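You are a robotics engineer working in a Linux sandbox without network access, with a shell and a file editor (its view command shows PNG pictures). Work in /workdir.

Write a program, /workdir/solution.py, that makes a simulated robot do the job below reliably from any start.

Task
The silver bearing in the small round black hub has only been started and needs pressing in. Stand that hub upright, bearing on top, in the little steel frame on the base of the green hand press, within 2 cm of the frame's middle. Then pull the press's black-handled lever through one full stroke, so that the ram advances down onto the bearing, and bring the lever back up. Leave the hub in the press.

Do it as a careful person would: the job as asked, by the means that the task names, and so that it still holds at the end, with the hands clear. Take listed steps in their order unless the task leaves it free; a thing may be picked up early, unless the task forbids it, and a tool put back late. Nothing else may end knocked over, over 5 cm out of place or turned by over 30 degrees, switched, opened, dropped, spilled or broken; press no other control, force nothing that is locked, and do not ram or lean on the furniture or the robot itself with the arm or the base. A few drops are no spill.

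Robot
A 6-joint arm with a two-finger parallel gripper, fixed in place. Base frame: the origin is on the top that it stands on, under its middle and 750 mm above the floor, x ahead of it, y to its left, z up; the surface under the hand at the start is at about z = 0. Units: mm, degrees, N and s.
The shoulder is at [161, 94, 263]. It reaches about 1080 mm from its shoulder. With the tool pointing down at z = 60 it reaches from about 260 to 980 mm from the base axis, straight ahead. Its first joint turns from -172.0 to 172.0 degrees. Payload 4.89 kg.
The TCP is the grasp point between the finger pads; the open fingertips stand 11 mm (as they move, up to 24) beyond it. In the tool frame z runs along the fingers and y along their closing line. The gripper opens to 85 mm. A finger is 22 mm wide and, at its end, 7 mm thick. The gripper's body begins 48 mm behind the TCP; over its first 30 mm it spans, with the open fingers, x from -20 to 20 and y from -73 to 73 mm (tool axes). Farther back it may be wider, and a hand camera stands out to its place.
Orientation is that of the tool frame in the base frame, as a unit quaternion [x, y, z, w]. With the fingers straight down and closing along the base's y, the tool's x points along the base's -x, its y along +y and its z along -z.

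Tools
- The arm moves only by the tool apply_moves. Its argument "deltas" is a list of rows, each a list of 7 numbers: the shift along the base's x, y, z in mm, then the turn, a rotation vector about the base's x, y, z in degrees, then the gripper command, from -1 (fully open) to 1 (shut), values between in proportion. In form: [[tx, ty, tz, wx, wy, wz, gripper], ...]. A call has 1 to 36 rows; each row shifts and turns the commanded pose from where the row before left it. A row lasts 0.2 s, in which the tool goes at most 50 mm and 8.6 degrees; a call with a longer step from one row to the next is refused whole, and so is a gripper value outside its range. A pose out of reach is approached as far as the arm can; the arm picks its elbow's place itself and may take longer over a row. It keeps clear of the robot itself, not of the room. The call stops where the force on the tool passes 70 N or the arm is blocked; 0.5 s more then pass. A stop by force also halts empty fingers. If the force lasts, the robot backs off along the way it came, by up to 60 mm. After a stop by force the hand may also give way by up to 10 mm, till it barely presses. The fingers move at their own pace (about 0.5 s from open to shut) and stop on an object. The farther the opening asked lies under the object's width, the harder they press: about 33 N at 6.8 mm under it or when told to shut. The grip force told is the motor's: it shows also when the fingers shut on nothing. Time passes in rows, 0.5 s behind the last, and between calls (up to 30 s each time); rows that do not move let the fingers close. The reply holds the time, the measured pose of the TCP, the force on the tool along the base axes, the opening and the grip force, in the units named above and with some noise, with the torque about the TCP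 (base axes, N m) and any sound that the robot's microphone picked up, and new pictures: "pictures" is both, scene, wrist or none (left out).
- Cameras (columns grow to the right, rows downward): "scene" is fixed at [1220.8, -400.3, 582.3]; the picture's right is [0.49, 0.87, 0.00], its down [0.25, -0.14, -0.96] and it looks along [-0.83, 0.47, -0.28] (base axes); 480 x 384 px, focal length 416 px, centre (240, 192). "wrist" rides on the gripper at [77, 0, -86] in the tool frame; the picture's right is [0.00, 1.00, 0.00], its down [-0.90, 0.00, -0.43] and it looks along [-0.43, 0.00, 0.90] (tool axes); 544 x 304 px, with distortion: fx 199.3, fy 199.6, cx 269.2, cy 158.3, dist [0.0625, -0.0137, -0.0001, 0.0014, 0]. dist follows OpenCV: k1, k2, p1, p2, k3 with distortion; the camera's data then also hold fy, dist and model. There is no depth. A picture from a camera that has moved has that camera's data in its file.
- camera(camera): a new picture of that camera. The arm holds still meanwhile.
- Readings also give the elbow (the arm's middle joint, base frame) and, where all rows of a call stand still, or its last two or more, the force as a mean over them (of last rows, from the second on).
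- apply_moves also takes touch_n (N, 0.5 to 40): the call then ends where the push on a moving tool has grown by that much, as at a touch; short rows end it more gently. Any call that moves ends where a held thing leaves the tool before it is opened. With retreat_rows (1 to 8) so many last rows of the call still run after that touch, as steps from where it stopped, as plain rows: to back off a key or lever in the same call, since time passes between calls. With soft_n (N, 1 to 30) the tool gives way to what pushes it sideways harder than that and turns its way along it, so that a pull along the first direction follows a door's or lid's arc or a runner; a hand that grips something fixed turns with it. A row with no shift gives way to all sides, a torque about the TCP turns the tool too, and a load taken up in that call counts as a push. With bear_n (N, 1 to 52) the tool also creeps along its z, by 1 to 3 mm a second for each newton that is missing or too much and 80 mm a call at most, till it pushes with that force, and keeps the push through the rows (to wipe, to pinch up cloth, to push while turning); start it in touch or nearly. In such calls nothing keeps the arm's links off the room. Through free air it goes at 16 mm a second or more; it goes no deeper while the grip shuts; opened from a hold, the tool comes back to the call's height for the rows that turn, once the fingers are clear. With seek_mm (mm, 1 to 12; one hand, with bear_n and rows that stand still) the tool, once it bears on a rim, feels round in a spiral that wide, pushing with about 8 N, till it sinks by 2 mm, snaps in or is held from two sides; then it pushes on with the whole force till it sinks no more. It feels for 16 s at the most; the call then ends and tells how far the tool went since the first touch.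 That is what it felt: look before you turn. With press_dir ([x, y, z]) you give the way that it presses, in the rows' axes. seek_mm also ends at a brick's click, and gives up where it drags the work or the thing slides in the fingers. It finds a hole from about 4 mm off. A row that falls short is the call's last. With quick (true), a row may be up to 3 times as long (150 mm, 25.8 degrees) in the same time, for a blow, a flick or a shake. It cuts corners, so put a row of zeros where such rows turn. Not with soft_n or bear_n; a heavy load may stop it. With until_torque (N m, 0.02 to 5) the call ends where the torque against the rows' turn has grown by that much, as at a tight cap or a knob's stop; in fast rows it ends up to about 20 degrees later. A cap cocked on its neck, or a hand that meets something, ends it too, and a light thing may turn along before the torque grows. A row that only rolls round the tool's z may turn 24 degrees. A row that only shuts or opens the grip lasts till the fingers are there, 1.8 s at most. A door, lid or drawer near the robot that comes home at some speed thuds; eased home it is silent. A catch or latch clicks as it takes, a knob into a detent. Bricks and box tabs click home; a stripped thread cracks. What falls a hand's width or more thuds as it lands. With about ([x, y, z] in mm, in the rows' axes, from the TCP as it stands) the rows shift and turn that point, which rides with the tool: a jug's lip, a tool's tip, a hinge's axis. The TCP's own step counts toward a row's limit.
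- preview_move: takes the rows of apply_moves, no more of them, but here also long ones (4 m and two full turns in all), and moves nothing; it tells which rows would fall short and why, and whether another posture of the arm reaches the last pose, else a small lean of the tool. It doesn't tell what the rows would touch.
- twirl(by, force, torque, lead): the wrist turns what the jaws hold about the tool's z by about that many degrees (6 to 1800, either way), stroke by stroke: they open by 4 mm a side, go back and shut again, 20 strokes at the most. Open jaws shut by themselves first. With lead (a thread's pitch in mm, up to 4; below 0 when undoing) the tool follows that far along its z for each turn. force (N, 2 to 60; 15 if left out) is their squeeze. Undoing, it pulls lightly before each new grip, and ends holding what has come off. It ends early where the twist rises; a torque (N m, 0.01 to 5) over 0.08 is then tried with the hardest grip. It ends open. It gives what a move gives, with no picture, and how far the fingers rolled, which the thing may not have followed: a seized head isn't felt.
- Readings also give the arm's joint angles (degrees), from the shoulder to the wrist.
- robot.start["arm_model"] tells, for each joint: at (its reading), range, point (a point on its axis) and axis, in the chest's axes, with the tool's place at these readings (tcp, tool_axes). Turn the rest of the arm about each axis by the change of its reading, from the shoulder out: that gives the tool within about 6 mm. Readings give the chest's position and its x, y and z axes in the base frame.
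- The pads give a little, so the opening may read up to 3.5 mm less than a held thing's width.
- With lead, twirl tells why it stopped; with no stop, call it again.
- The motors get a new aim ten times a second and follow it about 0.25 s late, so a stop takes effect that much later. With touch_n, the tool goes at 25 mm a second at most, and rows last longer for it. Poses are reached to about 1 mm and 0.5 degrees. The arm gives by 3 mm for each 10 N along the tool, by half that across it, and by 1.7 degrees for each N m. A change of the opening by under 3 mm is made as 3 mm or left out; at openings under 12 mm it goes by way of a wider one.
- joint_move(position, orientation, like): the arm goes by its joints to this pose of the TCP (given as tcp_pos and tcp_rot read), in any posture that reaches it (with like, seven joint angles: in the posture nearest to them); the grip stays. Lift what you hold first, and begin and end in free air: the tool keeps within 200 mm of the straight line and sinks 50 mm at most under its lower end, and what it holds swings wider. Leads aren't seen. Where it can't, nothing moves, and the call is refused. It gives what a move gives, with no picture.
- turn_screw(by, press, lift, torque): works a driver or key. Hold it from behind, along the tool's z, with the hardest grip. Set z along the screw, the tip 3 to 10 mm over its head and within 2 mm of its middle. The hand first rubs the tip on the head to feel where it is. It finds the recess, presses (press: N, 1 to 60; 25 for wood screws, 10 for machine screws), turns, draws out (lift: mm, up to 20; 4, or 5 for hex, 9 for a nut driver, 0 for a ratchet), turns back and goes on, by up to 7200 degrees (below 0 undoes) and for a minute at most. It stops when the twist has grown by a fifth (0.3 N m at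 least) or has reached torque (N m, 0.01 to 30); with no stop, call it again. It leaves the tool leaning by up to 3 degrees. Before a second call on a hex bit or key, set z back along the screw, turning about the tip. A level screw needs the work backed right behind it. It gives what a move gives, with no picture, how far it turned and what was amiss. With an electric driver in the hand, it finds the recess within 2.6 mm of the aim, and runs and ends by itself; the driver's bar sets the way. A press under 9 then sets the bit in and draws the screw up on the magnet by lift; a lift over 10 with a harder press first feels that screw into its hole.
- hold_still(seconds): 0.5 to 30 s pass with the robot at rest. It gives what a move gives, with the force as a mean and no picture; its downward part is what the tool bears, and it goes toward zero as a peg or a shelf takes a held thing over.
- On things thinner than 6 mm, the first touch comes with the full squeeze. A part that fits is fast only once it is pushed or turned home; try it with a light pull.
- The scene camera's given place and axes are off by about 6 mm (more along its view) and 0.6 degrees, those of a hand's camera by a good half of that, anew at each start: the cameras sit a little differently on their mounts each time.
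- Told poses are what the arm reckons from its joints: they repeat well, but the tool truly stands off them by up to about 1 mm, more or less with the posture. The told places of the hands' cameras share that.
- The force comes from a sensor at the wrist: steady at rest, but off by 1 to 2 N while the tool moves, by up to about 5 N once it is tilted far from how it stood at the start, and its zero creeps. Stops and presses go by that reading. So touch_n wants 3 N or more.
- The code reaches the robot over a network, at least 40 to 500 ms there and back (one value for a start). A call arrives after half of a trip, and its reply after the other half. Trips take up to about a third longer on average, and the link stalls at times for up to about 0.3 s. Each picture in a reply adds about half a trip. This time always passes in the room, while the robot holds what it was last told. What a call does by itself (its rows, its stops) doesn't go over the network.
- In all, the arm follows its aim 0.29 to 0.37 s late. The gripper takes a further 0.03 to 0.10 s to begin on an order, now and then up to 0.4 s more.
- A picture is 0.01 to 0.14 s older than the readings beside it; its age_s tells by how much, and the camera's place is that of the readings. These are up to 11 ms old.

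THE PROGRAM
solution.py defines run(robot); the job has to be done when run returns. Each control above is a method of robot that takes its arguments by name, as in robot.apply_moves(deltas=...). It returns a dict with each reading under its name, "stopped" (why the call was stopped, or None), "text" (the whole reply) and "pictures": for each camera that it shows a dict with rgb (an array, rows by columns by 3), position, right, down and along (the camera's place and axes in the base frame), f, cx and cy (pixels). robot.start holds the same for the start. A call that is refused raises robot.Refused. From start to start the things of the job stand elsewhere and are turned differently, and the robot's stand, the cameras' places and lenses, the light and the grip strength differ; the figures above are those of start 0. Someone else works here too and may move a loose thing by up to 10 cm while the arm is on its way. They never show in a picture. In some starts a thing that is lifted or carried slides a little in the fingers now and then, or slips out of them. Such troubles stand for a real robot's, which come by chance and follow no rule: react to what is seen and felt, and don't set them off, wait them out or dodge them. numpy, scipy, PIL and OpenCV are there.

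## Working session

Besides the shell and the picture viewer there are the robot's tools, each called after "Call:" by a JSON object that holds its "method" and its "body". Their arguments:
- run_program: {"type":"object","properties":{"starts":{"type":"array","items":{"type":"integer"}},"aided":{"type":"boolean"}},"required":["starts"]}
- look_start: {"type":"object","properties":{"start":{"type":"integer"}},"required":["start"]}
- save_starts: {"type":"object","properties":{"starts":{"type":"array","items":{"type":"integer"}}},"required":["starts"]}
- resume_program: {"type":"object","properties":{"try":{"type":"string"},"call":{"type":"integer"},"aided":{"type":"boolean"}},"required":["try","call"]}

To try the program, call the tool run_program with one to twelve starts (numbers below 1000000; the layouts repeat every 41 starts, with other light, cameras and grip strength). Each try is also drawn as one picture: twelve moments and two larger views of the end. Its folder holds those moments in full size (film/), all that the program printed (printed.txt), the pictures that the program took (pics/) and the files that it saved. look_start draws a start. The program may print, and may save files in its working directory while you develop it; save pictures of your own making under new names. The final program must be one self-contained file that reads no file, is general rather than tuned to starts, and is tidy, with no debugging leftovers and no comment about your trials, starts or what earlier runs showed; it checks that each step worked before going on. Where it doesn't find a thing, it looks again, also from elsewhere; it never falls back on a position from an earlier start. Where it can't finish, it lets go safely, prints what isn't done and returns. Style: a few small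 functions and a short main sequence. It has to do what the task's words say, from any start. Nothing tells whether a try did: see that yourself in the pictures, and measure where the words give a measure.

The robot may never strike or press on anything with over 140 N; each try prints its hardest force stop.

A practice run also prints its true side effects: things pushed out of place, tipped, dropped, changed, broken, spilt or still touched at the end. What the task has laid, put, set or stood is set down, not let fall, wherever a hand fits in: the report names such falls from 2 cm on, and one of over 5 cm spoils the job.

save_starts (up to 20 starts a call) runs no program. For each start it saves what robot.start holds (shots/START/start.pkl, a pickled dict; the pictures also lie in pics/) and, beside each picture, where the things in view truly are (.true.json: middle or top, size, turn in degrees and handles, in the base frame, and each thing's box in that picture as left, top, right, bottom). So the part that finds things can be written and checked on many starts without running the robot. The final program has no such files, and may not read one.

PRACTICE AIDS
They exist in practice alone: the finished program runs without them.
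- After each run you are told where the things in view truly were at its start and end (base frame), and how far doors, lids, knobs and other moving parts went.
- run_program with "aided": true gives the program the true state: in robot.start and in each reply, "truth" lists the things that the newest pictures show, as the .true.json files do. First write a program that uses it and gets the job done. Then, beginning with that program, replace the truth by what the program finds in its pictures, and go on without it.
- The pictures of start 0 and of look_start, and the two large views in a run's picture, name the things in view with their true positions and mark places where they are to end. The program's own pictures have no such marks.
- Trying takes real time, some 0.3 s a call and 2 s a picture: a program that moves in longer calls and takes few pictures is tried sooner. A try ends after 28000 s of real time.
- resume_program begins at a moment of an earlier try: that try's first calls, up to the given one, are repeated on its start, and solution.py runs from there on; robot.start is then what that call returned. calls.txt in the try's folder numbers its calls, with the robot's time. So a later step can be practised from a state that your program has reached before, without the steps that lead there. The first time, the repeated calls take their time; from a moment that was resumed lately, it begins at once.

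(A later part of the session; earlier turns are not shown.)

Call:
{"method": "run_program", "body": {"starts": [0,5,8,10,12,16,19,22,24,27], "aided": true}}

```text
start 0: the program ran to its end; ended at 35 s after 19 calls; force stops 0; side effects: none; picture: runs/006_start0/film.png
truly, at the start (base frame, mm): red-dot spindle hub middle [465.0, -24.0, 11.0], turned -136.0 degrees; press anvil top [615.0, 92.0, 25.0], turned -45.0 degrees; press lever middle [691.0, 111.0, 326.0], turned to -0.0 degrees (shut 0.0, open 110.0)
truly, at the end (base frame, mm): red-dot spindle hub middle [465.0, -24.0, 11.0], turned -136.0 degrees; press anvil top [615.0, 92.0, 25.0], turned -45.0 degrees; press lever middle [691.0, 111.0, 326.0], turned to -0.0 degrees (shut 0.0, open 110.0); board brush middle [552.0, -255.0, 17.0], turned -45.0 degrees; sponge middle [636.0, -346.0, 15.0]; alcohol pad middle [619.0, -229.0, 7.0], turned -45.0 degrees; lamp head middle [728.0, -403.0, 28.0], turned -37.0 degrees; white spacer middle [593.0, -58.0, 18.0], turned -45.0 degrees; red-dot hub bearing middle [465.0, -24.0, 25.0], slid to 0.0 (shut 0.0, open 7.0); driver board middle [631.0, -557.0, 12.0], turned -43.0 degrees; white spacer middle [581.0, -17.0, 18.0], turned -45.0 degrees; lid middle [687.0, -30.0, 41.0], turned -45.0 degrees; lamp head middle [788.0, -449.0, 28.0], turned -55.0 degrees; white spacer middle [543.0, 4.0, 18.0], turned -45.0 degrees; parts tub middle [687.0, -30.0, 21.0], turned -45.0 degrees; press ram middle [615.0, 92.0, 165.0], slid to 0.0 (shut 0.0, open 50.0)
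truly, parts that move: press lever turns from 0 (shut) to 110 (open) degrees: -0 at the start, -0 to -0 on the way, -0 at the end; press ram slides from 0 (shut) to 50 (open) mm: 0 at the start, 0 to 0 on the way, 0 at the end; red-dot hub bearing slides from 0 (shut) to 7 (open) mm: 0 at the start, 0 to 0 on the way, 0 at the end; colour dial turns from 0 (shut) to 200 (open) degrees: 0 at the start, 0 to 0 on the way, 0 at the end; curing box drawer slides from 0 (shut) to 170 (open) mm: -0 at the start, -0 to -0 on the way, -0 at the end; curing box start button slides from 0 (shut) to 4 (open) mm: -0 at the start, -0 to -0 on the way, -0 at the end; motor pinion turns from 0 (shut) to 360 (open) degrees: -0 at the start, -0 to -0 on the way, -0 at the end; motor pinion turns from 0 (shut) to 360 (open) degrees: -0 at the start, -0 to -0 on the way, -0 at the end
3.3 [ 0.3 -0.3  0.8] [-22.2, -9.4, 0.0, 105.9, 102.2, 81.8, -56.5] [465.0, -24.0, 11.0]
5.3 [-0.2 -0.2 -0.9] [-19.6, 7.0, 0.0, 127.1, 145.7, 73.8, -53.0] [465.0, -24.0, 11.0]
10.7 [ 1.2 -0.1  0.4] [-32.4, 37.7, 0.0, 89.0, 87.8, 56.0, 35.0] [465.0, -24.0, 11.0]
13.0 [-0.1  0.6  0.9] [-39.2, 31.5, 0.0, 145.5, 184.3, 38.5, 99.3] [465.0, -24.0, 11.0]
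14.9 [ 8.1 -9.2 -8.6] [-21.7, 20.3, 0.0, 159.7, 217.6, 65.8, 152.2] [465.0, -24.0, 11.0]
16.0 [  80.1  -54.  -131.1] [-21.8, 20.2, 0.0, 159.7, 217.5, 65.8, 152.1] [465.0, -24.0, 11.0]
18.3 [ 0.1 -0.   0.3] [-18.5, -15.2, 0.0, 129.9, 121.3, 76.7, 117.2] [465.0, -24.0, 11.0]
20.1 [ 0.1  0.3 -0.5] [-26.2, 0.7, 0.0, 115.9, 121.3, 75.9, 109.3] [465.0, -24.0, 11.0]
21.8 [-0.2 -0.  -0.7] [-30.6, 16.3, 0.0, 97.4, 117.6, 75.6, 105.2] [465.0, -24.0, 11.0]
23.3 [-0.3  0.   1. ] [-45.4, 9.8, 0.0, 106.0, 116.0, 69.7, 89.6] [465.0, -24.0, 11.0]
25.1 [-0.2 -0.1 -0.5] [-45.4, -9.0, 0.0, 125.2, 116.3, 69.9, 89.6] [465.0, -24.0, 11.0]
27.0 [0.4 0.5 0. ] [-45.0, -32.3, 0.0, 138.7, 106.1, 70.4, 89.9] [465.0, -24.0, 11.0]
28.5 [-0.2  0.1  0. ] [-43.5, -48.5, 0.0, 141.9, 87.2, 70.9, 70.5] [465.0, -24.0, 11.0]
29.7 [41.4 92.9  2.9] [-53.3, -49.8, 0.0, 141.4, 80.9, 71.4, 60.0] [465.0, -24.0, 11.0]
31.6 [-1.2 -0.6 -0.4] [-75.8, -33.6, 0.0, 137.6, 90.7, 68.7, 56.5] [465.0, -24.0, 11.0]
33.0 [ 0.3  0.8 -0.5] [-66.2, -12.4, 0.0, 126.9, 104.9, 67.0, 67.0] [465.0, -24.0, 11.0]
34.8 [ 0.7 -0.5  0.7] [-60.5, 8.1, 0.0, 107.8, 108.6, 66.2, 73.1] [465.0, -24.0, 11.0]

start 5: the program ran to its end; ended at 36 s after 19 calls; force stops 0; side effects: none; picture: runs/006_start5/film.png
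truly, at the start (base frame, mm): red-dot spindle hub middle [392.0, -272.0, 11.0], turned 43.0 degrees; press anvil top [686.0, -49.0, 25.0], turned -45.0 degrees; press lever middle [762.0, -30.0, 326.0], turned to -0.0 degrees (shut 0.0, open 110.0)
truly, at the end (base frame, mm): red-dot spindle hub middle [392.0, -272.0, 11.0], turned 43.0 degrees; press anvil top [686.0, -49.0, 25.0], turned -45.0 degrees; press lever middle [762.0, -30.0, 326.0], turned to -0.0 degrees (shut 0.0, open 110.0); board brush middle [622.0, -396.0, 17.0], turned -45.0 degrees; sponge middle [707.0, -488.0, 15.0]; alcohol pad middle [690.0, -371.0, 7.0], turned -45.0 degrees; lamp head middle [799.0, -544.0, 28.0], turned -37.0 degrees; red-dot hub bearing middle [392.0, -272.0, 25.0], slid to 0.0 (shut 0.0, open 7.0); driver board middle [701.0, -699.0, 12.0], turned -43.0 degrees; white spacer middle [664.0, -168.0, 18.0], turned -45.0 degrees; lamp head middle [859.0, -590.0, 28.0], turned -55.0 degrees; white spacer middle [653.0, -127.0, 18.0], turned -45.0 degrees; press ram middle [686.0, -49.0, 165.0], slid to 0.0 (shut 0.0, open 50.0); lid middle [759.0, -139.0, 41.0], turned -45.0 degrees; white spacer middle [614.0, -105.0, 18.0], turned -45.0 degrees; parts tub middle [759.0, -139.0, 21.0], turned -45.0 degrees
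truly, parts that move: press lever turns from 0 (shut) to 110 (open) degrees: -0 at the start, -0 to -0 on the way, -0 at the end; press ram slides from 0 (shut) to 50 (open) mm: 0 at the start, 0 to 0 on the way, 0 at the end; colour dial turns from 0 (shut) to 200 (open) degrees: 0 at the start, 0 to 0 on the way, 0 at the end; red-dot hub bearing slides from 0 (shut) to 7 (open) mm: 0 at the start, 0 to 0 on the way, 0 at the end; curing box drawer slides from 0 (shut) to 170 (open) mm: 0 at the start, 0 to 0 on the way, 0 at the end; motor pinion turns from 0 (shut) to 360 (open) degrees: -0 at the start, -0 to -0 on the way, -0 at the end; curing box start button slides from 0 (shut) to 4 (open) mm: -0 at the start, -0 to -0 on the way, -0 at the end; motor pinion turns from 0 (shut) to 360 (open) degrees: -0 at the start, -0 to -0 on the way, -0 at the end
5.3 [ 0.7  0.9 -0.9] [-33.3, 4.8, 0.0, 92.0, 100.4, 80.8, -68.2] [392.0, -272.0, 11.0]
7.1 [0.1 0.3 0.1] [-31.0, 17.4, 0.0, 112.2, 137.9, 72.0, -64.7] [392.0, -272.0, 11.0]
12.3 [-0.1 -0.5 -0.3] [-38.6, 53.0, 0.0, 59.8, 71.1, 59.4, 29.6] [392.0, -272.0, 11.0]
14.5 [-0.3 -0.1  0.2] [-47.1, 33.7, 0.0, 126.0, 157.3, 37.8, 86.8] [392.0, -272.0, 11.0]
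16.3 [ 0.  -0.2 -0.4] [-37.0, 16.3, 0.0, 148.5, 196.1, 60.6, 141.3] [392.0, -272.0, 11.0]
18.7 [-0.9  0.   0.7] [-29.1, -12.7, 0.0, 125.8, 112.0, 74.9, 85.4] [392.0, -272.0, 11.0]
20.9 [ 0.   0.9 -0.1] [-32.6, -2.2, 0.0, 118.3, 119.4, 75.5, 102.8] [392.0, -272.0, 11.0]
22.5 [ 0.4 -0.2 -0.3] [-35.7, 14.8, 0.0, 98.9, 115.9, 75.3, 99.6] [392.0, -272.0, 11.0]
24.1 [-0.9  0.2  0.8] [-37.6, 31.4, 0.0, 74.6, 108.4, 75.2, 98.1] [392.0, -272.0, 11.0]
25.5 [ 0.4 -0.3 -0.1] [-49.5, 27.8, 0.0, 81.0, 107.1, 69.6, 85.1] [392.0, -272.0, 11.0]
27.3 [ 0.1  0.1 -0.1] [-50.5, 9.9, 0.0, 105.4, 113.2, 70.2, 84.1] [392.0, -272.0, 11.0]
29.0 [-0.2  0.1  0. ] [-52.5, -9.7, 0.0, 124.8, 112.3, 70.3, 82.0] [392.0, -272.0, 11.0]
30.6 [ 0.5 -0.4 -0.2] [-53.2, -23.1, 0.0, 132.1, 99.8, 72.3, 60.6] [392.0, -272.0, 11.0]
32.0 [-0.5 -0.  -0.2] [-73.3, -14.5, 0.0, 125.8, 91.9, 73.8, 38.4] [392.0, -272.0, 11.0]
33.4 [ 0.4  0.6 -0.1] [-70.7, -5.8, 0.0, 121.0, 103.8, 67.7, 62.3] [392.0, -272.0, 11.0]
34.8 [0.6 0.1 0.4] [-65.4, 9.6, 0.0, 105.6, 105.8, 66.7, 67.9] [392.0, -272.0, 11.0]
36.4 [-0.1 -0.7  0.1] [-61.3, 27.6, 0.0, 81.4, 101.5, 65.9, 71.6] [392.0, -272.0, 11.0]

start 8: the program ran to its end; ended at 35 s after 19 calls; force stops 0; side effects: none; picture: runs/006_start8/film.png
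truly, at the start (base frame, mm): red-dot spindle hub middle [539.0, 139.0, 11.0], turned -130.0 degrees; press anvil top [615.0, 92.0, 25.0], turned -45.0 degrees; press lever middle [691.0, 112.0, 326.0], turned to -0.0 degrees (shut 0.0, open 110.0); press ram middle [615.0, 92.0, 165.0], slid to 0.0 (shut 0.0, open 50.0)
truly, at the end (base frame, mm): red-dot spindle hub middle [539.0, 139.0, 11.0], turned -130.0 degrees; press anvil top [615.0, 92.0, 25.0], turned -45.0 degrees; press lever middle [691.0, 112.0, 326.0], turned to -0.0 degrees (shut 0.0, open 110.0); board brush middle [552.0, -254.0, 17.0], turned -45.0 degrees; sponge middle [637.0, -346.0, 15.0]; alcohol pad middle [620.0, -229.0, 7.0], turned -45.0 degrees; lamp head middle [728.0, -403.0, 28.0], turned -37.0 degrees; white spacer middle [557.0, -63.0, 18.0], turned -45.0 degrees; lid middle [651.0, -34.0, 41.0], turned -45.0 degrees; white spacer middle [545.0, -22.0, 18.0], turned -45.0 degrees; driver board middle [631.0, -557.0, 12.0], turned -43.0 degrees; white spacer middle [507.0, -1.0, 18.0], turned -45.0 degrees; parts tub middle [651.0, -34.0, 21.0], turned -45.0 degrees; lamp head middle [789.0, -449.0, 28.0], turned -55.0 degrees; white spacer middle [506.0, 31.0, 18.0], turned -45.0 degrees; press ram middle [615.0, 92.0, 165.0], slid to 0.0 (shut 0.0, open 50.0)
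truly, parts that move: press lever turns from 0 (shut) to 110 (open) degrees: -0 at the start, -0 to -0 on the way, -0 at the end; press ram slides from 0 (shut) to 50 (open) mm: 0 at the start, 0 to 0 on the way, 0 at the end; red-dot hub bearing slides from 0 (shut) to 7 (open) mm: 0 at the start, 0 to 0 on the way, 0 at the end; colour dial turns from 0 (shut) to 200 (open) degrees: 0 at the start, 0 to 0 on the way, 0 at the end; curing box drawer slides from 0 (shut) to 170 (open) mm: 0 at the start, 0 to 0 on the way, 0 at the end; curing box start button slides from 0 (shut) to 4 (open) mm: -0 at the start, -0 to -0 on the way, -0 at the end; motor pinion turns from 0 (shut) to 360 (open) degrees: -0 at the start, -0 to -0 on the way, -0 at the end; motor pinion turns from 0 (shut) to 360 (open) degrees: -0 at the start, -0 to -0 on the way, -0 at the end
3.2 [-0.1 -0.4  0.8] [-22.4, -9.6, 0.0, 106.1, 102.3, 81.5, -56.9] [539.0, 139.0, 11.0]
5.2 [-0.3  1.1 -0.4] [-19.4, 6.9, 0.0, 127.1, 145.8, 73.9, -53.2] [539.0, 139.0, 11.0]
10.6 [-0.2  0.5 -0.3] [-32.5, 37.6, 0.0, 89.4, 87.9, 55.7, 34.5] [539.0, 139.0, 11.0]
12.9 [-1.  -0.4  0.3] [-39.3, 31.6, 0.0, 145.6, 184.9, 38.7, 99.5] [539.0, 139.0, 11.0]
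14.8 [ 1.6 -0.3 -1.1] [-17.4, 16.4, 0.0, 159.6, 214.8, 71.3, 158.9] [539.0, 139.0, 11.0]
16.0 [  73.6  -44.9 -123.5] [-17.4, 16.4, 0.0, 159.5, 214.6, 71.3, 158.7] [539.0, 139.0, 11.0]
18.1 [-1.2 -0.   0.6] [-18.5, -15.7, 0.0, 130.4, 122.0, 76.6, 117.3] [539.0, 139.0, 11.0]
19.9 [ 0.7  0.4 -0.5] [-26.2, 0.8, 0.0, 115.8, 121.2, 75.9, 109.4] [539.0, 139.0, 11.0]
21.6 [-0.3  0.2  0.2] [-30.7, 16.4, 0.0, 96.9, 116.8, 75.6, 104.8] [539.0, 139.0, 11.0]
23.2 [ 0.4 -0.2  0.5] [-45.4, 9.9, 0.0, 106.2, 116.3, 69.6, 89.5] [539.0, 139.0, 11.0]
24.9 [-0.2  0.3 -0.6] [-45.3, -8.9, 0.0, 125.1, 116.1, 70.0, 89.7] [539.0, 139.0, 11.0]
26.7 [ 0.5  0.2 -0.6] [-45.4, -32.6, 0.0, 139.1, 106.3, 70.0, 89.6] [539.0, 139.0, 11.0]
28.2 [-0.2 -0.4  0.8] [-43.0, -47.8, 0.0, 141.5, 87.2, 71.3, 70.9] [539.0, 139.0, 11.0]
29.4 [40.3 92.1  3.4] [-53.4, -49.9, 0.0, 141.3, 80.9, 71.7, 59.7] [539.0, 139.0, 11.0]
31.1 [ 0.1 -0.9 -0.1] [-75.6, -32.9, 0.0, 137.3, 90.6, 68.7, 56.7] [539.0, 139.0, 11.0]
32.6 [-0.4  0.4 -0.2] [-66.4, -12.5, 0.0, 127.0, 104.8, 66.9, 66.5] [539.0, 139.0, 11.0]
34.4 [1.1 0.  0.4] [-60.5, 8.0, 0.0, 108.0, 109.0, 66.0, 72.9] [539.0, 139.0, 11.0]

start 10: the program ran to its end; ended at 40 s after 19 calls; force stops 0; side effects: none; picture: runs/006_start10/film.png
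truly, at the start (base frame, mm): red-dot spindle hub middle [311.0, -310.0, 11.0], turned -172.0 degrees; press anvil top [500.0, -370.0, 25.0], turned -90.0 degrees; press lever middle [567.0, -410.0, 326.0], turned to -0.0 degrees (shut 0.0, open 110.0)
truly, at the end (base frame, mm): red-dot spindle hub middle [311.0, -310.0, 11.0], turned -172.0 degrees; press anvil top [500.0, -370.0, 25.0], turned -90.0 degrees; press lever middle [567.0, -410.0, 326.0], turned to -0.0 degrees (shut 0.0, open 110.0); lamp head middle [225.0, -155.0, 28.0], turned -84.0 degrees; lamp head middle [220.0, -85.0, 28.0], turned -84.0 degrees; lamp head middle [315.0, -165.0, 28.0], turned -87.0 degrees; red-dot hub bearing middle [311.0, -310.0, 25.0], slid to 0.0 (shut 0.0, open 7.0); lamp head middle [310.0, -90.0, 28.0], turned -101.0 degrees; stepper motor middle [228.0, 23.0, 15.0], turned -104.0 degrees; white spacer middle [404.0, -298.0, 18.0], turned -90.0 degrees; white spacer middle [418.0, -272.0, 18.0], turned -90.0 degrees; colour dial middle [455.0, -140.0, 64.0], turned to 0.0 degrees (shut 0.0, open 200.0); motor pinion middle [318.0, 15.0, 33.0], turned to -0.0 degrees (shut 0.0, open 360.0); white spacer middle [408.0, -359.0, 18.0], turned -90.0 degrees; press ram middle [500.0, -370.0, 165.0], slid to 0.0 (shut 0.0, open 50.0); stepper motor middle [328.0, 16.0, 15.0], turned -85.0 degrees
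truly, parts that move: press lever turns from 0 (shut) to 110 (open) degrees: -0 at the start, -0 to -0 on the way, -0 at the end; press ram slides from 0 (shut) to 50 (open) mm: 0 at the start, 0 to 0 on the way, 0 at the end; red-dot hub bearing slides from 0 (shut) to 7 (open) mm: 0 at the start, 0 to 0 on the way, 0 at the end; colour dial turns from 0 (shut) to 200 (open) degrees: 0 at the start, 0 to 0 on the way, 0 at the end; curing box drawer slides from 0 (shut) to 170 (open) mm: 0 at the start, 0 to 0 on the way, 0 at the end; motor pinion turns from 0 (shut) to 360 (open) degrees: -0 at the start, -0 to -0 on the way, -0 at the end; curing box start button slides from 0 (shut) to 4 (open) mm: -0 at the start, -0 to -0 on the way, -0 at the end; motor pinion turns from 0 (shut) to 360 (open) degrees: -0 at the start, -0 to -0 on the way, -0 at the end
3.8 [-0.4  0.4  0.3] [-71.6, -6.0, 0.0, 102.8, 101.3, 81.0, -61.3] [311.0, -310.0, 11.0]
6.0 [ 0.2 -0.2 -0.4] [-68.8, 9.3, 0.0, 123.8, 143.7, 73.0, -57.5] [311.0, -310.0, 11.0]
12.1 [ 0.2 -0.7  0.5] [-79.8, 41.2, 0.0, 82.3, 83.6, 57.1, 33.1] [311.0, -310.0, 11.0]
14.6 [ 0.7  0.2 -0.4] [-87.4, 30.9, 0.0, 140.7, 175.1, 38.3, 94.2] [311.0, -310.0, 11.0]
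16.9 [-0.9 -0.1  0. ] [-70.0, 15.0, 0.0, 158.2, 209.9, 67.5, 152.5] [311.0, -310.0, 11.0]
19.7 [-0.1  0.9  0.1] [-62.1, -21.8, 0.0, 132.7, 112.7, 75.1, 98.3] [311.0, -310.0, 11.0]
21.5 [-0.2 -1.5 -0.6] [-69.0, -12.4, 0.0, 127.7, 120.9, 76.1, 111.6] [311.0, -310.0, 11.0]
23.5 [0.  0.9 0.4] [-74.8, 4.0, 0.0, 112.1, 120.1, 75.6, 105.6] [311.0, -310.0, 11.0]
25.7 [-0.2  0.  -0.1] [-78.2, 20.2, 0.0, 91.8, 115.1, 75.4, 102.1] [311.0, -310.0, 11.0]
27.5 [ 0.1 -0.1  0.6] [-92.2, 14.7, 0.0, 99.8, 113.9, 69.6, 88.1] [311.0, -310.0, 11.0]
29.5 [ 0.8  0.2 -0.8] [-92.5, -3.6, 0.0, 120.3, 116.1, 70.1, 87.3] [311.0, -310.0, 11.0]
31.6 [-0.1 -0.3  0.2] [-93.9, -25.9, 0.0, 135.5, 107.8, 70.2, 86.0] [311.0, -310.0, 11.0]
33.5 [ 0.2  0.7 -0.3] [-93.3, -41.5, 0.0, 139.9, 90.2, 71.7, 65.3] [311.0, -310.0, 11.0]
35.3 [8.5 2.2 0.7] [-122.0, -36.4, 0.0, 136.8, 80.5, 75.3, 35.4] [311.0, -310.0, 11.0]
36.7 [10.6 90.8  0.6] [-121.8, -36.4, 0.0, 136.8, 80.6, 75.4, 35.6] [311.0, -310.0, 11.0]
38.2 [ 10.6 200.8   0.6] [-121.8, -36.4, 0.0, 136.8, 80.6, 75.4, 35.6] [311.0, -310.0, 11.0]
39.6 [ 10.6 340.8   0.6] [-121.8, -36.4, 0.0, 136.8, 80.6, 75.4, 35.6] [311.0, -310.0, 11.0]

start 12: the program ran to its end; ended at 39 s after 19 calls; force stops 0; side effects: none; picture: runs/006_start12/film.png
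truly, at the start (base frame, mm): red-dot spindle hub middle [418.0, -366.0, 11.0], turned -83.0 degrees; press anvil top [500.0, -370.0, 25.0], turned -90.0 degrees; press lever middle [567.0, -410.0, 326.0], turned to -0.0 degrees (shut 0.0, open 110.0)
truly, at the end (base frame, mm): red-dot spindle hub middle [418.0, -366.0, 11.0], turned -83.0 degrees; press anvil top [500.0, -370.0, 25.0], turned -90.0 degrees; press lever middle [567.0, -410.0, 326.0], turned to -0.0 degrees (shut 0.0, open 110.0); lamp head middle [225.0, -155.0, 28.0], turned -84.0 degrees; lamp head middle [220.0, -85.0, 28.0], turned -84.0 degrees; lamp head middle [315.0, -165.0, 28.0], turned -87.0 degrees; lamp head middle [310.0, -90.0, 28.0], turned -101.0 degrees; white spacer middle [352.0, -298.0, 18.0], turned -90.0 degrees; white spacer middle [366.0, -272.0, 18.0], turned -90.0 degrees; white spacer middle [356.0, -359.0, 18.0], turned -90.0 degrees; white spacer middle [377.0, -336.0, 18.0], turned -90.0 degrees; stepper motor middle [228.0, 23.0, 15.0], turned -104.0 degrees; colour dial middle [455.0, -140.0, 64.0], turned to 0.0 degrees (shut 0.0, open 200.0); motor pinion middle [318.0, 15.0, 33.0], turned to -0.0 degrees (shut 0.0, open 360.0); white spacer middle [368.0, -401.0, 18.0], turned -90.0 degrees; white spacer middle [347.0, -438.0, 18.0], turned -90.0 degrees
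truly, parts that move: press lever turns from 0 (shut) to 110 (open) degrees: -0 at the start, -0 to -0 on the way, -0 at the end; press ram slides from 0 (shut) to 50 (open) mm: 0 at the start, 0 to 0 on the way, 0 at the end; red-dot hub bearing slides from 0 (shut) to 7 (open) mm: 0 at the start, 0 to 0 on the way, 0 at the end; colour dial turns from 0 (shut) to 200 (open) degrees: 0 at the start, 0 to 0 on the way, 0 at the end; curing box drawer slides from 0 (shut) to 170 (open) mm: 0 at the start, 0 to 0 on the way, 0 at the end; motor pinion turns from 0 (shut) to 360 (open) degrees: -0 at the start, -0 to -0 on the way, -0 at the end; curing box start button slides from 0 (shut) to 4 (open) mm: -0 at the start, -0 to -0 on the way, -0 at the end; motor pinion turns from 0 (shut) to 360 (open) degrees: -0 at the start, -0 to -0 on the way, -0 at the end
3.6 [0.4 0.2 1.1] [-71.6, -6.1, 0.0, 102.8, 101.4, 81.0, -61.3] [418.0, -366.0, 11.0]
5.8 [-0.3  0.2 -1.1] [-68.7, 9.3, 0.0, 124.0, 144.0, 73.2, -57.3] [418.0, -366.0, 11.0]
11.6 [ 0.5 -1.   0.3] [-79.8, 41.2, 0.0, 82.3, 83.8, 57.0, 33.2] [418.0, -366.0, 11.0]
14.3 [0.3 0.9 0.1] [-87.5, 30.9, 0.0, 140.8, 174.9, 38.1, 93.8] [418.0, -366.0, 11.0]
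16.4 [-0.6  0.3 -0.3] [-70.1, 14.7, 0.0, 158.1, 209.1, 67.4, 152.3] [418.0, -366.0, 11.0]
19.2 [0.2 0.2 0.3] [-62.2, -22.0, 0.0, 132.9, 113.0, 75.0, 98.2] [418.0, -366.0, 11.0]
21.0 [ 0.3 -1.  -0.5] [-68.9, -12.4, 0.0, 127.7, 120.9, 76.1, 111.8] [418.0, -366.0, 11.0]
23.0 [ 0.2  0.3 -0.6] [-74.8, 4.1, 0.0, 112.3, 120.5, 75.6, 105.6] [418.0, -366.0, 11.0]
25.0 [-0.9  0.4  0.8] [-78.3, 20.2, 0.0, 91.5, 114.5, 75.4, 102.0] [418.0, -366.0, 11.0]
26.7 [ 0.3 -0.1  0.2] [-92.1, 14.7, 0.0, 99.9, 114.1, 69.6, 88.1] [418.0, -366.0, 11.0]
28.7 [-0.3 -0.2 -0.6] [-92.6, -3.5, 0.0, 120.2, 115.8, 70.2, 87.2] [418.0, -366.0, 11.0]
30.7 [ 0.3 -0.1 -0.4] [-93.7, -26.2, 0.0, 135.9, 108.5, 70.3, 86.0] [418.0, -366.0, 11.0]
32.5 [-0.   0.1 -0.2] [-93.5, -41.5, 0.0, 139.8, 90.1, 71.6, 65.5] [418.0, -366.0, 11.0]
34.3 [10.3  3.9  0.3] [-122.1, -36.8, 0.0, 137.0, 80.3, 75.1, 35.3] [418.0, -366.0, 11.0]
35.6 [12.  92.3  0.5] [-122.0, -36.7, 0.0, 136.9, 80.3, 75.2, 35.4] [418.0, -366.0, 11.0]
37.0 [ 12.  202.3   0.5] [-122.0, -36.7, 0.0, 136.9, 80.3, 75.2, 35.4] [418.0, -366.0, 11.0]
38.4 [ 12.  342.3   0.5] [-122.0, -36.7, 0.0, 136.9, 80.3, 75.2, 35.4] [418.0, -366.0, 11.0]

start 16: the program ran to its end; ended at 31 s after 19 calls; force stops 0; side effects: none; picture: runs/006_start16/film.png
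truly, at the start (base frame, mm): red-dot spindle hub middle [311.0, -330.0, 11.0], turned -90.0 degrees; press anvil top [500.0, -370.0, 25.0], turned -90.0 degrees; press lever middle [567.0, -410.0, 326.0], turned to -0.0 degrees (shut 0.0, open 110.0); press ram middle [500.0, -370.0, 165.0], slid to 0.0 (shut 0.0, open 50.0)
truly, at the end (base frame, mm): red-dot spindle hub middle [311.0, -330.0, 11.0], turned -90.0 degrees; press anvil top [500.0, -370.0, 25.0], turned -90.0 degrees; press lever middle [567.0, -410.0, 326.0], turned to -0.0 degrees (shut 0.0, open 110.0); lamp head middle [225.0, -155.0, 28.0], turned -84.0 degrees; lamp head middle [220.0, -85.0, 28.0], turned -84.0 degrees; lamp head middle [315.0, -165.0, 28.0], turned -87.0 degrees; red-dot hub bearing middle [311.0, -330.0, 25.0], slid to 0.0 (shut 0.0, open 7.0); lamp head middle [310.0, -90.0, 28.0], turned -101.0 degrees; white spacer middle [352.0, -298.0, 18.0], turned -90.0 degrees; white spacer middle [366.0, -272.0, 18.0], turned -90.0 degrees; white spacer middle [356.0, -359.0, 18.0], turned -90.0 degrees; white spacer middle [377.0, -336.0, 18.0], turned -90.0 degrees; stepper motor middle [228.0, 23.0, 15.0], turned -104.0 degrees; colour dial middle [455.0, -140.0, 64.0], turned to 0.0 degrees (shut 0.0, open 200.0); white spacer middle [368.0, -401.0, 18.0], turned -90.0 degrees; motor pinion middle [318.0, 15.0, 33.0], turned to -0.0 degrees (shut 0.0, open 360.0)
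truly, parts that move: press lever turns from 0 (shut) to 110 (open) degrees: -0 at the start, -0 to -0 on the way, -0 at the end; press ram slides from 0 (shut) to 50 (open) mm: 0 at the start, 0 to 0 on the way, 0 at the end; red-dot hub bearing slides from 0 (shut) to 7 (open) mm: 0 at the start, 0 to 0 on the way, 0 at the end; colour dial turns from 0 (shut) to 200 (open) degrees: 0 at the start, 0 to 0 on the way, 0 at the end; curing box drawer slides from 0 (shut) to 170 (open) mm: 0 at the start, 0 to 0 on the way, 0 at the end; motor pinion turns from 0 (shut) to 360 (open) degrees: -0 at the start, -0 to -0 on the way, -0 at the end; curing box start button slides from 0 (shut) to 4 (open) mm: -0 at the start, -0 to -0 on the way, -0 at the end; motor pinion turns from 0 (shut) to 360 (open) degrees: -0 at the start, -0 to -0 on the way, -0 at the end
3.0 [ 0.1  0.7 -0.1] [-71.5, -6.3, 0.0, 103.2, 102.0, 81.2, -61.1] [311.0, -330.0, 11.0]
4.7 [-0.7  0.1  0.5] [-68.7, 9.1, 0.0, 123.8, 143.6, 73.3, -57.0] [311.0, -330.0, 11.0]
9.8 [ 0.7 -0.6  0.5] [-79.8, 41.4, 0.0, 82.1, 83.3, 57.0, 33.0] [311.0, -330.0, 11.0]
12.0 [0.  0.7 0.1] [-87.4, 30.6, 0.0, 140.6, 174.3, 38.5, 93.9] [311.0, -330.0, 11.0]
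13.7 [-0.1 -0.4 -0.1] [-70.0, 15.2, 0.0, 158.1, 210.1, 67.4, 152.7] [311.0, -330.0, 11.0]
16.1 [-0.1  0.  -0. ] [-62.1, -21.9, 0.0, 132.9, 113.1, 75.2, 97.8] [311.0, -330.0, 11.0]
17.4 [-0.1 -0.9 -0.3] [-69.0, -12.2, 0.0, 127.4, 120.2, 76.0, 111.9] [311.0, -330.0, 11.0]
19.0 [0.3 0.6 0.2] [-74.8, 4.0, 0.0, 112.2, 120.4, 75.5, 105.8] [311.0, -330.0, 11.0]
20.6 [-0.1 -0.4 -0. ] [-78.3, 20.2, 0.0, 91.7, 115.1, 75.3, 101.7] [311.0, -330.0, 11.0]
21.9 [ 0.3 -0.1 -0.1] [-92.0, 14.6, 0.0, 100.1, 114.5, 69.9, 88.0] [311.0, -330.0, 11.0]
23.5 [0.2 0.4 0.4] [-92.5, -3.7, 0.0, 120.2, 115.8, 70.3, 87.5] [311.0, -330.0, 11.0]
25.1 [-0.6  0.  -0.9] [-94.2, -26.2, 0.0, 136.0, 108.1, 69.9, 85.7] [311.0, -330.0, 11.0]
26.4 [-0.4 -0.6  0.2] [-93.2, -41.1, 0.0, 139.6, 90.2, 71.9, 65.1] [311.0, -330.0, 11.0]
27.8 [10.6  3.5  0.8] [-122.0, -36.6, 0.0, 136.9, 80.2, 75.1, 35.4] [311.0, -330.0, 11.0]
28.8 [12.5 91.1  0.7] [-121.7, -36.3, 0.0, 136.8, 80.5, 75.2, 35.8] [311.0, -330.0, 11.0]
29.7 [ 12.3 201.3   0.7] [-121.8, -36.3, 0.0, 136.8, 80.5, 75.2, 35.7] [311.0, -330.0, 11.0]
30.7 [ 12.3 341.3   0.7] [-121.8, -36.3, 0.0, 136.8, 80.5, 75.2, 35.7] [311.0, -330.0, 11.0]

start 19: the program ran to its end; ended at 34 s after 19 calls; force stops 0; side effects: none; picture: runs/006_start19/film.png
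truly, at the start (base frame, mm): red-dot spindle hub middle [357.0, -511.0, 11.0], turned 93.0 degrees; press anvil top [500.0, -370.0, 25.0], turned -90.0 degrees; press lever middle [567.0, -410.0, 326.0], turned to -0.0 degrees (shut 0.0, open 110.0)
truly, at the end (base frame, mm): red-dot spindle hub middle [357.0, -511.0, 11.0], turned 93.0 degrees; press anvil top [500.0, -370.0, 25.0], turned -90.0 degrees; press lever middle [567.0, -410.0, 326.0], turned to -0.0 degrees (shut 0.0, open 110.0); lamp head middle [225.0, -155.0, 28.0], turned -84.0 degrees; lamp head middle [220.0, -85.0, 28.0], turned -84.0 degrees; lamp head middle [315.0, -165.0, 28.0], turned -87.0 degrees; lamp head middle [310.0, -90.0, 28.0], turned -101.0 degrees; white spacer middle [367.0, -298.0, 18.0], turned -90.0 degrees; white spacer middle [381.0, -272.0, 18.0], turned -90.0 degrees; white spacer middle [371.0, -359.0, 18.0], turned -90.0 degrees; stepper motor middle [228.0, 23.0, 15.0], turned -104.0 degrees; white spacer middle [392.0, -336.0, 18.0], turned -90.0 degrees; colour dial middle [455.0, -140.0, 64.0], turned to 0.0 degrees (shut 0.0, open 200.0); motor pinion middle [318.0, 15.0, 33.0], turned to -0.0 degrees (shut 0.0, open 360.0); white spacer middle [383.0, -401.0, 18.0], turned -90.0 degrees; press ram middle [500.0, -370.0, 165.0], slid to 0.0 (shut 0.0, open 50.0)
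truly, parts that move: press lever turns from 0 (shut) to 110 (open) degrees: -0 at the start, -0 to -0 on the way, -0 at the end; press ram slides from 0 (shut) to 50 (open) mm: 0 at the start, 0 to 0 on the way, 0 at the end; red-dot hub bearing slides from 0 (shut) to 7 (open) mm: 0 at the start, 0 to 0 on the way, 0 at the end; colour dial turns from 0 (shut) to 200 (open) degrees: 0 at the start, 0 to 0 on the way, 0 at the end; curing box drawer slides from 0 (shut) to 170 (open) mm: 0 at the start, 0 to 0 on the way, 0 at the end; motor pinion turns from 0 (shut) to 360 (open) degrees: -0 at the start, -0 to -0 on the way, -0 at the end; curing box start button slides from 0 (shut) to 4 (open) mm: -0 at the start, -0 to -0 on the way, -0 at the end; motor pinion turns from 0 (shut) to 360 (open) degrees: -0 at the start, -0 to -0 on the way, -0 at the end
3.2 [-0.3  0.4  0.6] [-71.6, -6.2, 0.0, 102.9, 101.6, 81.2, -61.4] [357.0, -511.0, 11.0]
5.1 [ 0.4 -0.5 -0.6] [-68.9, 9.3, 0.0, 123.8, 143.6, 72.8, -57.2] [357.0, -511.0, 11.0]
10.5 [ 0.  -0.9 -0.2] [-79.8, 41.4, 0.0, 82.1, 83.3, 57.2, 33.0] [357.0, -511.0, 11.0]
13.0 [ 0.   0.8 -0.1] [-87.6, 30.8, 0.0, 140.7, 174.7, 38.2, 94.0] [357.0, -511.0, 11.0]
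14.9 [ 0.  -0.3  0.6] [-70.2, 14.7, 0.0, 158.1, 209.1, 67.1, 152.1] [357.0, -511.0, 11.0]
17.4 [-0.1  0.2 -0. ] [-62.0, -22.1, 0.0, 133.1, 113.5, 75.3, 98.5] [357.0, -511.0, 11.0]
18.9 [ 0.3 -1.1 -0.9] [-69.0, -12.1, 0.0, 127.3, 120.2, 75.8, 111.5] [357.0, -511.0, 11.0]
20.6 [0.1 0.8 0.6] [-74.8, 3.9, 0.0, 112.2, 120.2, 75.5, 105.5] [357.0, -511.0, 11.0]
22.4 [ 0.1 -0.5  0.2] [-78.2, 20.2, 0.0, 91.8, 115.3, 75.4, 102.5] [357.0, -511.0, 11.0]
23.9 [ 0.3  0.6 -0.1] [-92.1, 14.8, 0.0, 99.7, 113.7, 69.8, 87.8] [357.0, -511.0, 11.0]
25.6 [-0.5 -0.4 -0.2] [-92.6, -3.6, 0.0, 120.1, 115.8, 70.2, 87.4] [357.0, -511.0, 11.0]
27.3 [ 0.4  0.2 -0.2] [-93.8, -26.3, 0.0, 135.9, 108.4, 70.2, 86.2] [357.0, -511.0, 11.0]
28.8 [-0.5 -0.  -0.2] [-93.3, -41.4, 0.0, 139.8, 90.2, 71.9, 65.2] [357.0, -511.0, 11.0]
30.3 [9.6 3.6 0.6] [-122.2, -36.7, 0.0, 136.9, 80.2, 75.2, 35.0] [357.0, -511.0, 11.0]
31.4 [12.2 91.1  0.2] [-121.9, -36.5, 0.0, 136.9, 80.5, 75.1, 35.7] [357.0, -511.0, 11.0]
32.6 [1.220e+01 2.011e+02 2.000e-01] [-122.0, -36.6, 0.0, 136.9, 80.5, 75.1, 35.8] [357.0, -511.0, 11.0]
33.7 [1.220e+01 3.411e+02 2.000e-01] [-122.0, -36.6, 0.0, 136.9, 80.5, 75.1, 35.8] [357.0, -511.0, 11.0]

start 22: the program ran to its end; ended at 31 s after 19 calls; force stops 0; side effects: none; picture: runs/006_start22/film.png
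truly, at the start (base frame, mm): red-dot spindle hub middle [549.0, -297.0, 11.0], turned -6.0 degrees; press anvil top [500.0, -370.0, 25.0], turned -90.0 degrees; press lever middle [567.0, -410.0, 326.0], turned to -0.0 degrees (shut 0.0, open 110.0); press ram middle [500.0, -370.0, 165.0], slid to 0.0 (shut 0.0, open 50.0)
truly, at the end (base frame, mm): red-dot spindle hub middle [549.0, -297.0, 11.0], turned -6.0 degrees; press anvil top [500.0, -370.0, 25.0], turned -90.0 degrees; press lever middle [567.0, -410.0, 326.0], turned to -0.0 degrees (shut 0.0, open 110.0); lamp head middle [225.0, -155.0, 28.0], turned -84.0 degrees; lamp head middle [220.0, -85.0, 28.0], turned -84.0 degrees; lamp head middle [315.0, -165.0, 28.0], turned -87.0 degrees; lamp head middle [310.0, -90.0, 28.0], turned -101.0 degrees; stepper motor middle [228.0, 23.0, 15.0], turned -104.0 degrees; white spacer middle [404.0, -298.0, 18.0], turned -90.0 degrees; white spacer middle [418.0, -272.0, 18.0], turned -90.0 degrees; colour dial middle [455.0, -140.0, 64.0], turned to 0.0 degrees (shut 0.0, open 200.0); motor pinion middle [318.0, 15.0, 33.0], turned to -0.0 degrees (shut 0.0, open 360.0); white spacer middle [408.0, -359.0, 18.0], turned -90.0 degrees; press ram middle [500.0, -370.0, 165.0], slid to 0.0 (shut 0.0, open 50.0); stepper motor middle [328.0, 16.0, 15.0], turned -85.0 degrees; white spacer middle [429.0, -336.0, 18.0], turned -90.0 degrees
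truly, parts that move: press lever turns from 0 (shut) to 110 (open) degrees: -0 at the start, -0 to -0 on the way, -0 at the end; press ram slides from 0 (shut) to 50 (open) mm: 0 at the start, 0 to 0 on the way, 0 at the end; colour dial turns from 0 (shut) to 200 (open) degrees: 0 at the start, 0 to 0 on the way, 0 at the end; red-dot hub bearing slides from 0 (shut) to 7 (open) mm: 0 at the start, 0 to 0 on the way, 0 at the end; curing box drawer slides from 0 (shut) to 170 (open) mm: 0 at the start, 0 to 0 on the way, 0 at the end; motor pinion turns from 0 (shut) to 360 (open) degrees: -0 at the start, -0 to -0 on the way, -0 at the end; curing box start button slides from 0 (shut) to 4 (open) mm: -0 at the start, -0 to -0 on the way, -0 at the end; motor pinion turns from 0 (shut) to 360 (open) degrees: -0 at the start, -0 to -0 on the way, -0 at the end
2.8 [0.6 0.5 0.4] [-71.3, -6.1, 0.0, 102.9, 101.8, 81.4, -60.8] [549.0, -297.0, 11.0]
4.6 [-0.2 -0.2 -0. ] [-68.8, 9.3, 0.0, 123.8, 143.6, 73.0, -57.3] [549.0, -297.0, 11.0]
9.7 [ 0.7 -0.8 -0.8] [-79.7, 41.6, 0.0, 81.9, 83.2, 57.1, 32.8] [549.0, -297.0, 11.0]
12.0 [-0.2  1.   0.5] [-87.5, 30.8, 0.0, 140.9, 175.5, 38.3, 94.6] [549.0, -297.0, 11.0]
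13.7 [ 0.4 -0.5 -0.4] [-70.2, 15.0, 0.0, 158.0, 209.4, 67.0, 152.1] [549.0, -297.0, 11.0]
16.1 [-1.1  0.9  1.5] [-62.2, -22.3, 0.0, 132.9, 112.8, 75.2, 98.2] [549.0, -297.0, 11.0]
17.4 [ 0.2 -0.3 -1.6] [-69.1, -12.3, 0.0, 127.8, 120.8, 75.9, 111.7] [549.0, -297.0, 11.0]
19.0 [ 0.6 -0.4  0.5] [-74.9, 4.2, 0.0, 112.0, 120.1, 75.4, 105.5] [549.0, -297.0, 11.0]
20.6 [-1.1  0.4 -0.1] [-78.4, 20.1, 0.0, 91.9, 114.9, 75.2, 101.9] [549.0, -297.0, 11.0]
21.9 [ 0.7  0.3 -0.1] [-91.9, 14.6, 0.0, 100.0, 114.4, 70.0, 88.2] [549.0, -297.0, 11.0]
23.5 [-0.5 -0.4  0.5] [-92.5, -3.7, 0.0, 120.1, 115.9, 70.3, 87.6] [549.0, -297.0, 11.0]
25.1 [ 0.1  0.2 -0.4] [-93.9, -26.1, 0.0, 135.7, 108.0, 70.1, 85.7] [549.0, -297.0, 11.0]
26.4 [-0.2 -0.  -0.2] [-93.5, -41.4, 0.0, 139.8, 89.9, 71.6, 65.2] [549.0, -297.0, 11.0]
27.8 [8.6 2.9 0.7] [-122.6, -36.9, 0.0, 137.0, 80.2, 75.1, 34.8] [549.0, -297.0, 11.0]
28.8 [10.7 91.6  0.6] [-122.4, -36.8, 0.0, 137.0, 80.3, 75.2, 35.0] [549.0, -297.0, 11.0]
29.7 [ 10.7 201.6   0.6] [-122.4, -36.9, 0.0, 137.0, 80.3, 75.2, 35.0] [549.0, -297.0, 11.0]
30.7 [ 10.7 341.6   0.6] [-122.4, -36.9, 0.0, 137.0, 80.3, 75.2, 35.0] [549.0, -297.0, 11.0]

start 24: the program ran to its end; ended at 32 s after 19 calls; force stops 0; side effects: none; picture: runs/006_start24/film.png
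truly, at the start (base frame, mm): red-dot spindle hub middle [310.0, -244.0, 11.0], turned 83.0 degrees; press anvil top [500.0, -370.0, 25.0], turned -90.0 degrees; press lever middle [567.0, -410.0, 326.0], turned to -0.0 degrees (shut 0.0, open 110.0)
truly, at the end (base frame, mm): red-dot spindle hub middle [310.0, -244.0, 11.0], turned 83.0 degrees; press anvil top [500.0, -370.0, 25.0], turned -90.0 degrees; press lever middle [567.0, -410.0, 326.0], turned to -0.0 degrees (shut 0.0, open 110.0); lamp head middle [225.0, -155.0, 28.0], turned -84.0 degrees; lamp head middle [220.0, -85.0, 28.0], turned -84.0 degrees; red-dot hub bearing middle [310.0, -244.0, 25.0], slid to 0.0 (shut 0.0, open 7.0); lamp head middle [315.0, -165.0, 28.0], turned -87.0 degrees; lamp head middle [310.0, -90.0, 28.0], turned -101.0 degrees; white spacer middle [353.0, -298.0, 18.0], turned -90.0 degrees; white spacer middle [367.0, -272.0, 18.0], turned -90.0 degrees; white spacer middle [357.0, -359.0, 18.0], turned -90.0 degrees; white spacer middle [378.0, -336.0, 18.0], turned -90.0 degrees; stepper motor middle [228.0, 23.0, 15.0], turned -104.0 degrees; colour dial middle [455.0, -140.0, 64.0], turned to 0.0 degrees (shut 0.0, open 200.0); motor pinion middle [318.0, 15.0, 33.0], turned to -0.0 degrees (shut 0.0, open 360.0); white spacer middle [369.0, -401.0, 18.0], turned -90.0 degrees
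truly, parts that move: press lever turns from 0 (shut) to 110 (open) degrees: -0 at the start, -0 to -0 on the way, -0 at the end; press ram slides from 0 (shut) to 50 (open) mm: 0 at the start, 0 to 0 on the way, 0 at the end; red-dot hub bearing slides from 0 (shut) to 7 (open) mm: 0 at the start, 0 to 0 on the way, 0 at the end; colour dial turns from 0 (shut) to 200 (open) degrees: 0 at the start, 0 to 0 on the way, 0 at the end; curing box drawer slides from 0 (shut) to 170 (open) mm: 0 at the start, 0 to 0 on the way, 0 at the end; motor pinion turns from 0 (shut) to 360 (open) degrees: -0 at the start, -0 to -0 on the way, -0 at the end; curing box start button slides from 0 (shut) to 4 (open) mm: -0 at the start, -0 to -0 on the way, -0 at the end; motor pinion turns from 0 (shut) to 360 (open) degrees: -0 at the start, -0 to -0 on the way, -0 at the end
3.1 [-0.5 -0.   0.4] [-71.4, -6.0, 0.0, 102.8, 101.5, 81.5, -61.0] [310.0, -244.0, 11.0]
5.0 [-0.1 -0.4 -0.4] [-68.9, 9.3, 0.0, 124.0, 143.9, 72.8, -57.4] [310.0, -244.0, 11.0]
10.2 [-0.2 -0.8  0.1] [-79.9, 41.4, 0.0, 82.1, 83.2, 57.0, 32.6] [310.0, -244.0, 11.0]
12.5 [ 0.4  0.7 -0.4] [-87.4, 30.8, 0.0, 140.6, 174.6, 38.3, 94.3] [310.0, -244.0, 11.0]
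14.3 [ 0.1 -0.4 -0.3] [-69.9, 14.9, 0.0, 158.0, 209.3, 67.5, 152.4] [310.0, -244.0, 11.0]
16.8 [-0.5 -0.1  0.3] [-62.3, -22.2, 0.0, 133.1, 113.2, 75.0, 98.0] [310.0, -244.0, 11.0]
18.2 [ 0.2 -0.6 -1. ] [-68.8, -12.1, 0.0, 127.3, 120.2, 76.2, 111.7] [310.0, -244.0, 11.0]
19.8 [-0.2  0.2  1. ] [-74.9, 4.0, 0.0, 112.1, 120.0, 75.4, 105.7] [310.0, -244.0, 11.0]
21.5 [-0.5  0.4 -0.3] [-78.3, 20.1, 0.0, 91.9, 115.0, 75.3, 102.1] [310.0, -244.0, 11.0]
22.9 [0.6 0.6 0.5] [-92.0, 14.6, 0.0, 100.1, 114.3, 69.8, 87.9] [310.0, -244.0, 11.0]
24.6 [-0.6 -1.  -1. ] [-92.8, -3.5, 0.0, 120.3, 116.0, 69.9, 87.2] [310.0, -244.0, 11.0]
26.2 [ 0.3 -0.1  0. ] [-93.6, -26.0, 0.0, 135.6, 108.1, 70.4, 85.9] [310.0, -244.0, 11.0]
27.6 [-0.6 -0.1  0.6] [-93.6, -41.4, 0.0, 139.7, 89.8, 71.6, 65.0] [310.0, -244.0, 11.0]
29.1 [ 7.8  3.6 -0. ] [-122.4, -36.6, 0.0, 137.0, 80.3, 75.4, 35.1] [310.0, -244.0, 11.0]
30.1 [ 9.7 92.1  0.4] [-122.3, -36.6, 0.0, 136.9, 80.4, 75.5, 35.3] [310.0, -244.0, 11.0]
31.1 [  9.7 202.1   0.4] [-122.3, -36.6, 0.0, 136.9, 80.4, 75.5, 35.3] [310.0, -244.0, 11.0]
32.2 [  9.7 342.1   0.4] [-122.3, -36.6, 0.0, 136.9, 80.4, 75.5, 35.3] [310.0, -244.0, 11.0]

start 27: the program ran to its end; ended at 32 s after 19 calls; force stops 0; side effects: none; picture: runs/006_start27/film.png
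truly, at the start (base frame, mm): red-dot spindle hub middle [389.0, -239.0, 11.0], turned 52.0 degrees; press anvil top [686.0, -49.0, 25.0], turned -45.0 degrees; press lever middle [762.0, -30.0, 326.0], turned to -0.0 degrees (shut 0.0, open 110.0)
truly, at the end (base frame, mm): red-dot spindle hub middle [389.0, -239.0, 11.0], turned 52.0 degrees; press anvil top [686.0, -49.0, 25.0], turned -45.0 degrees; press lever middle [762.0, -30.0, 326.0], turned to -0.0 degrees (shut 0.0, open 110.0); board brush middle [622.0, -396.0, 17.0], turned -45.0 degrees; sponge middle [707.0, -488.0, 15.0]; alcohol pad middle [690.0, -370.0, 7.0], turned -45.0 degrees; lamp head middle [799.0, -544.0, 28.0], turned -37.0 degrees; white spacer middle [627.0, -205.0, 18.0], turned -45.0 degrees; red-dot hub bearing middle [389.0, -239.0, 25.0], slid to 0.0 (shut 0.0, open 7.0); lid middle [721.0, -176.0, 41.0], turned -45.0 degrees; white spacer middle [615.0, -164.0, 18.0], turned -45.0 degrees; driver board middle [702.0, -698.0, 12.0], turned -43.0 degrees; white spacer middle [577.0, -143.0, 18.0], turned -45.0 degrees; parts tub middle [721.0, -176.0, 21.0], turned -45.0 degrees; lamp head middle [859.0, -590.0, 28.0], turned -55.0 degrees; white spacer middle [576.0, -111.0, 18.0], turned -45.0 degrees
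truly, parts that move: press lever turns from 0 (shut) to 110 (open) degrees: -0 at the start, -0 to -0 on the way, -0 at the end; press ram slides from 0 (shut) to 50 (open) mm: 0 at the start, 0 to 0 on the way, 0 at the end; colour dial turns from 0 (shut) to 200 (open) degrees: 0 at the start, 0 to 0 on the way, 0 at the end; red-dot hub bearing slides from 0 (shut) to 7 (open) mm: 0 at the start, 0 to 0 on the way, 0 at the end; curing box drawer slides from 0 (shut) to 170 (open) mm: 0 at the start, 0 to 0 on the way, 0 at the end; motor pinion turns from 0 (shut) to 360 (open) degrees: -0 at the start, -0 to -0 on the way, -0 at the end; curing box start button slides from 0 (shut) to 4 (open) mm: -0 at the start, -0 to -0 on the way, -0 at the end; motor pinion turns from 0 (shut) to 360 (open) degrees: -0 at the start, -0 to -0 on the way, -0 at the end
3.5 [0.3 0.3 1.2] [-33.4, 4.6, 0.0, 92.0, 100.4, 80.7, -68.4] [389.0, -239.0, 11.0]
5.2 [ 0.2  0.2 -0.6] [-31.2, 17.5, 0.0, 112.2, 137.9, 71.7, -64.9] [389.0, -239.0, 11.0]
10.3 [0.3 0.5 0.4] [-38.5, 53.0, 0.0, 59.7, 70.9, 59.3, 29.7] [389.0, -239.0, 11.0]
12.4 [-1.1 -0.3 -0.7] [-47.1, 33.6, 0.0, 126.0, 157.2, 38.2, 86.7] [389.0, -239.0, 11.0]
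14.1 [0.3 0.6 0.5] [-36.9, 16.5, 0.0, 148.7, 197.0, 60.6, 142.1] [389.0, -239.0, 11.0]
16.5 [-0.3  0.  -0.2] [-29.1, -12.5, 0.0, 125.9, 112.1, 74.9, 85.5] [389.0, -239.0, 11.0]
17.8 [ 0.6 -0.3 -0.2] [-32.6, -1.9, 0.0, 117.9, 119.0, 75.6, 102.7] [389.0, -239.0, 11.0]
19.3 [ 0.  -0.4  0.3] [-35.8, 14.5, 0.0, 99.3, 116.6, 75.3, 99.8] [389.0, -239.0, 11.0]
20.9 [-1.   0.3 -0.6] [-37.6, 31.7, 0.0, 74.3, 107.8, 75.0, 97.4] [389.0, -239.0, 11.0]
22.2 [0.1 0.2 0.8] [-49.4, 27.7, 0.0, 81.0, 107.1, 70.0, 85.6] [389.0, -239.0, 11.0]
23.7 [-0.4  0.2 -0.4] [-50.6, 9.8, 0.0, 105.6, 113.4, 70.0, 83.9] [389.0, -239.0, 11.0]
25.3 [ 1.1 -0.6 -0.2] [-52.5, -9.5, 0.0, 124.8, 112.5, 70.1, 81.8] [389.0, -239.0, 11.0]
26.6 [-0.   0.4  0.1] [-52.9, -22.9, 0.0, 131.9, 99.5, 72.6, 60.6] [389.0, -239.0, 11.0]
28.0 [-0.7 -0.4  0.2] [-73.5, -14.5, 0.0, 125.8, 91.9, 73.7, 38.7] [389.0, -239.0, 11.0]
29.4 [ 0.8  0.3 -0.9] [-70.7, -5.6, 0.0, 120.9, 103.7, 67.6, 62.1] [389.0, -239.0, 11.0]
30.7 [-0.4  0.1  0.3] [-65.5, 9.6, 0.0, 105.6, 105.7, 66.6, 67.5] [389.0, -239.0, 11.0]
32.3 [ 0.6 -0.2  0.2] [-61.1, 27.5, 0.0, 81.5, 101.9, 66.3, 72.3] [389.0, -239.0, 11.0]
```

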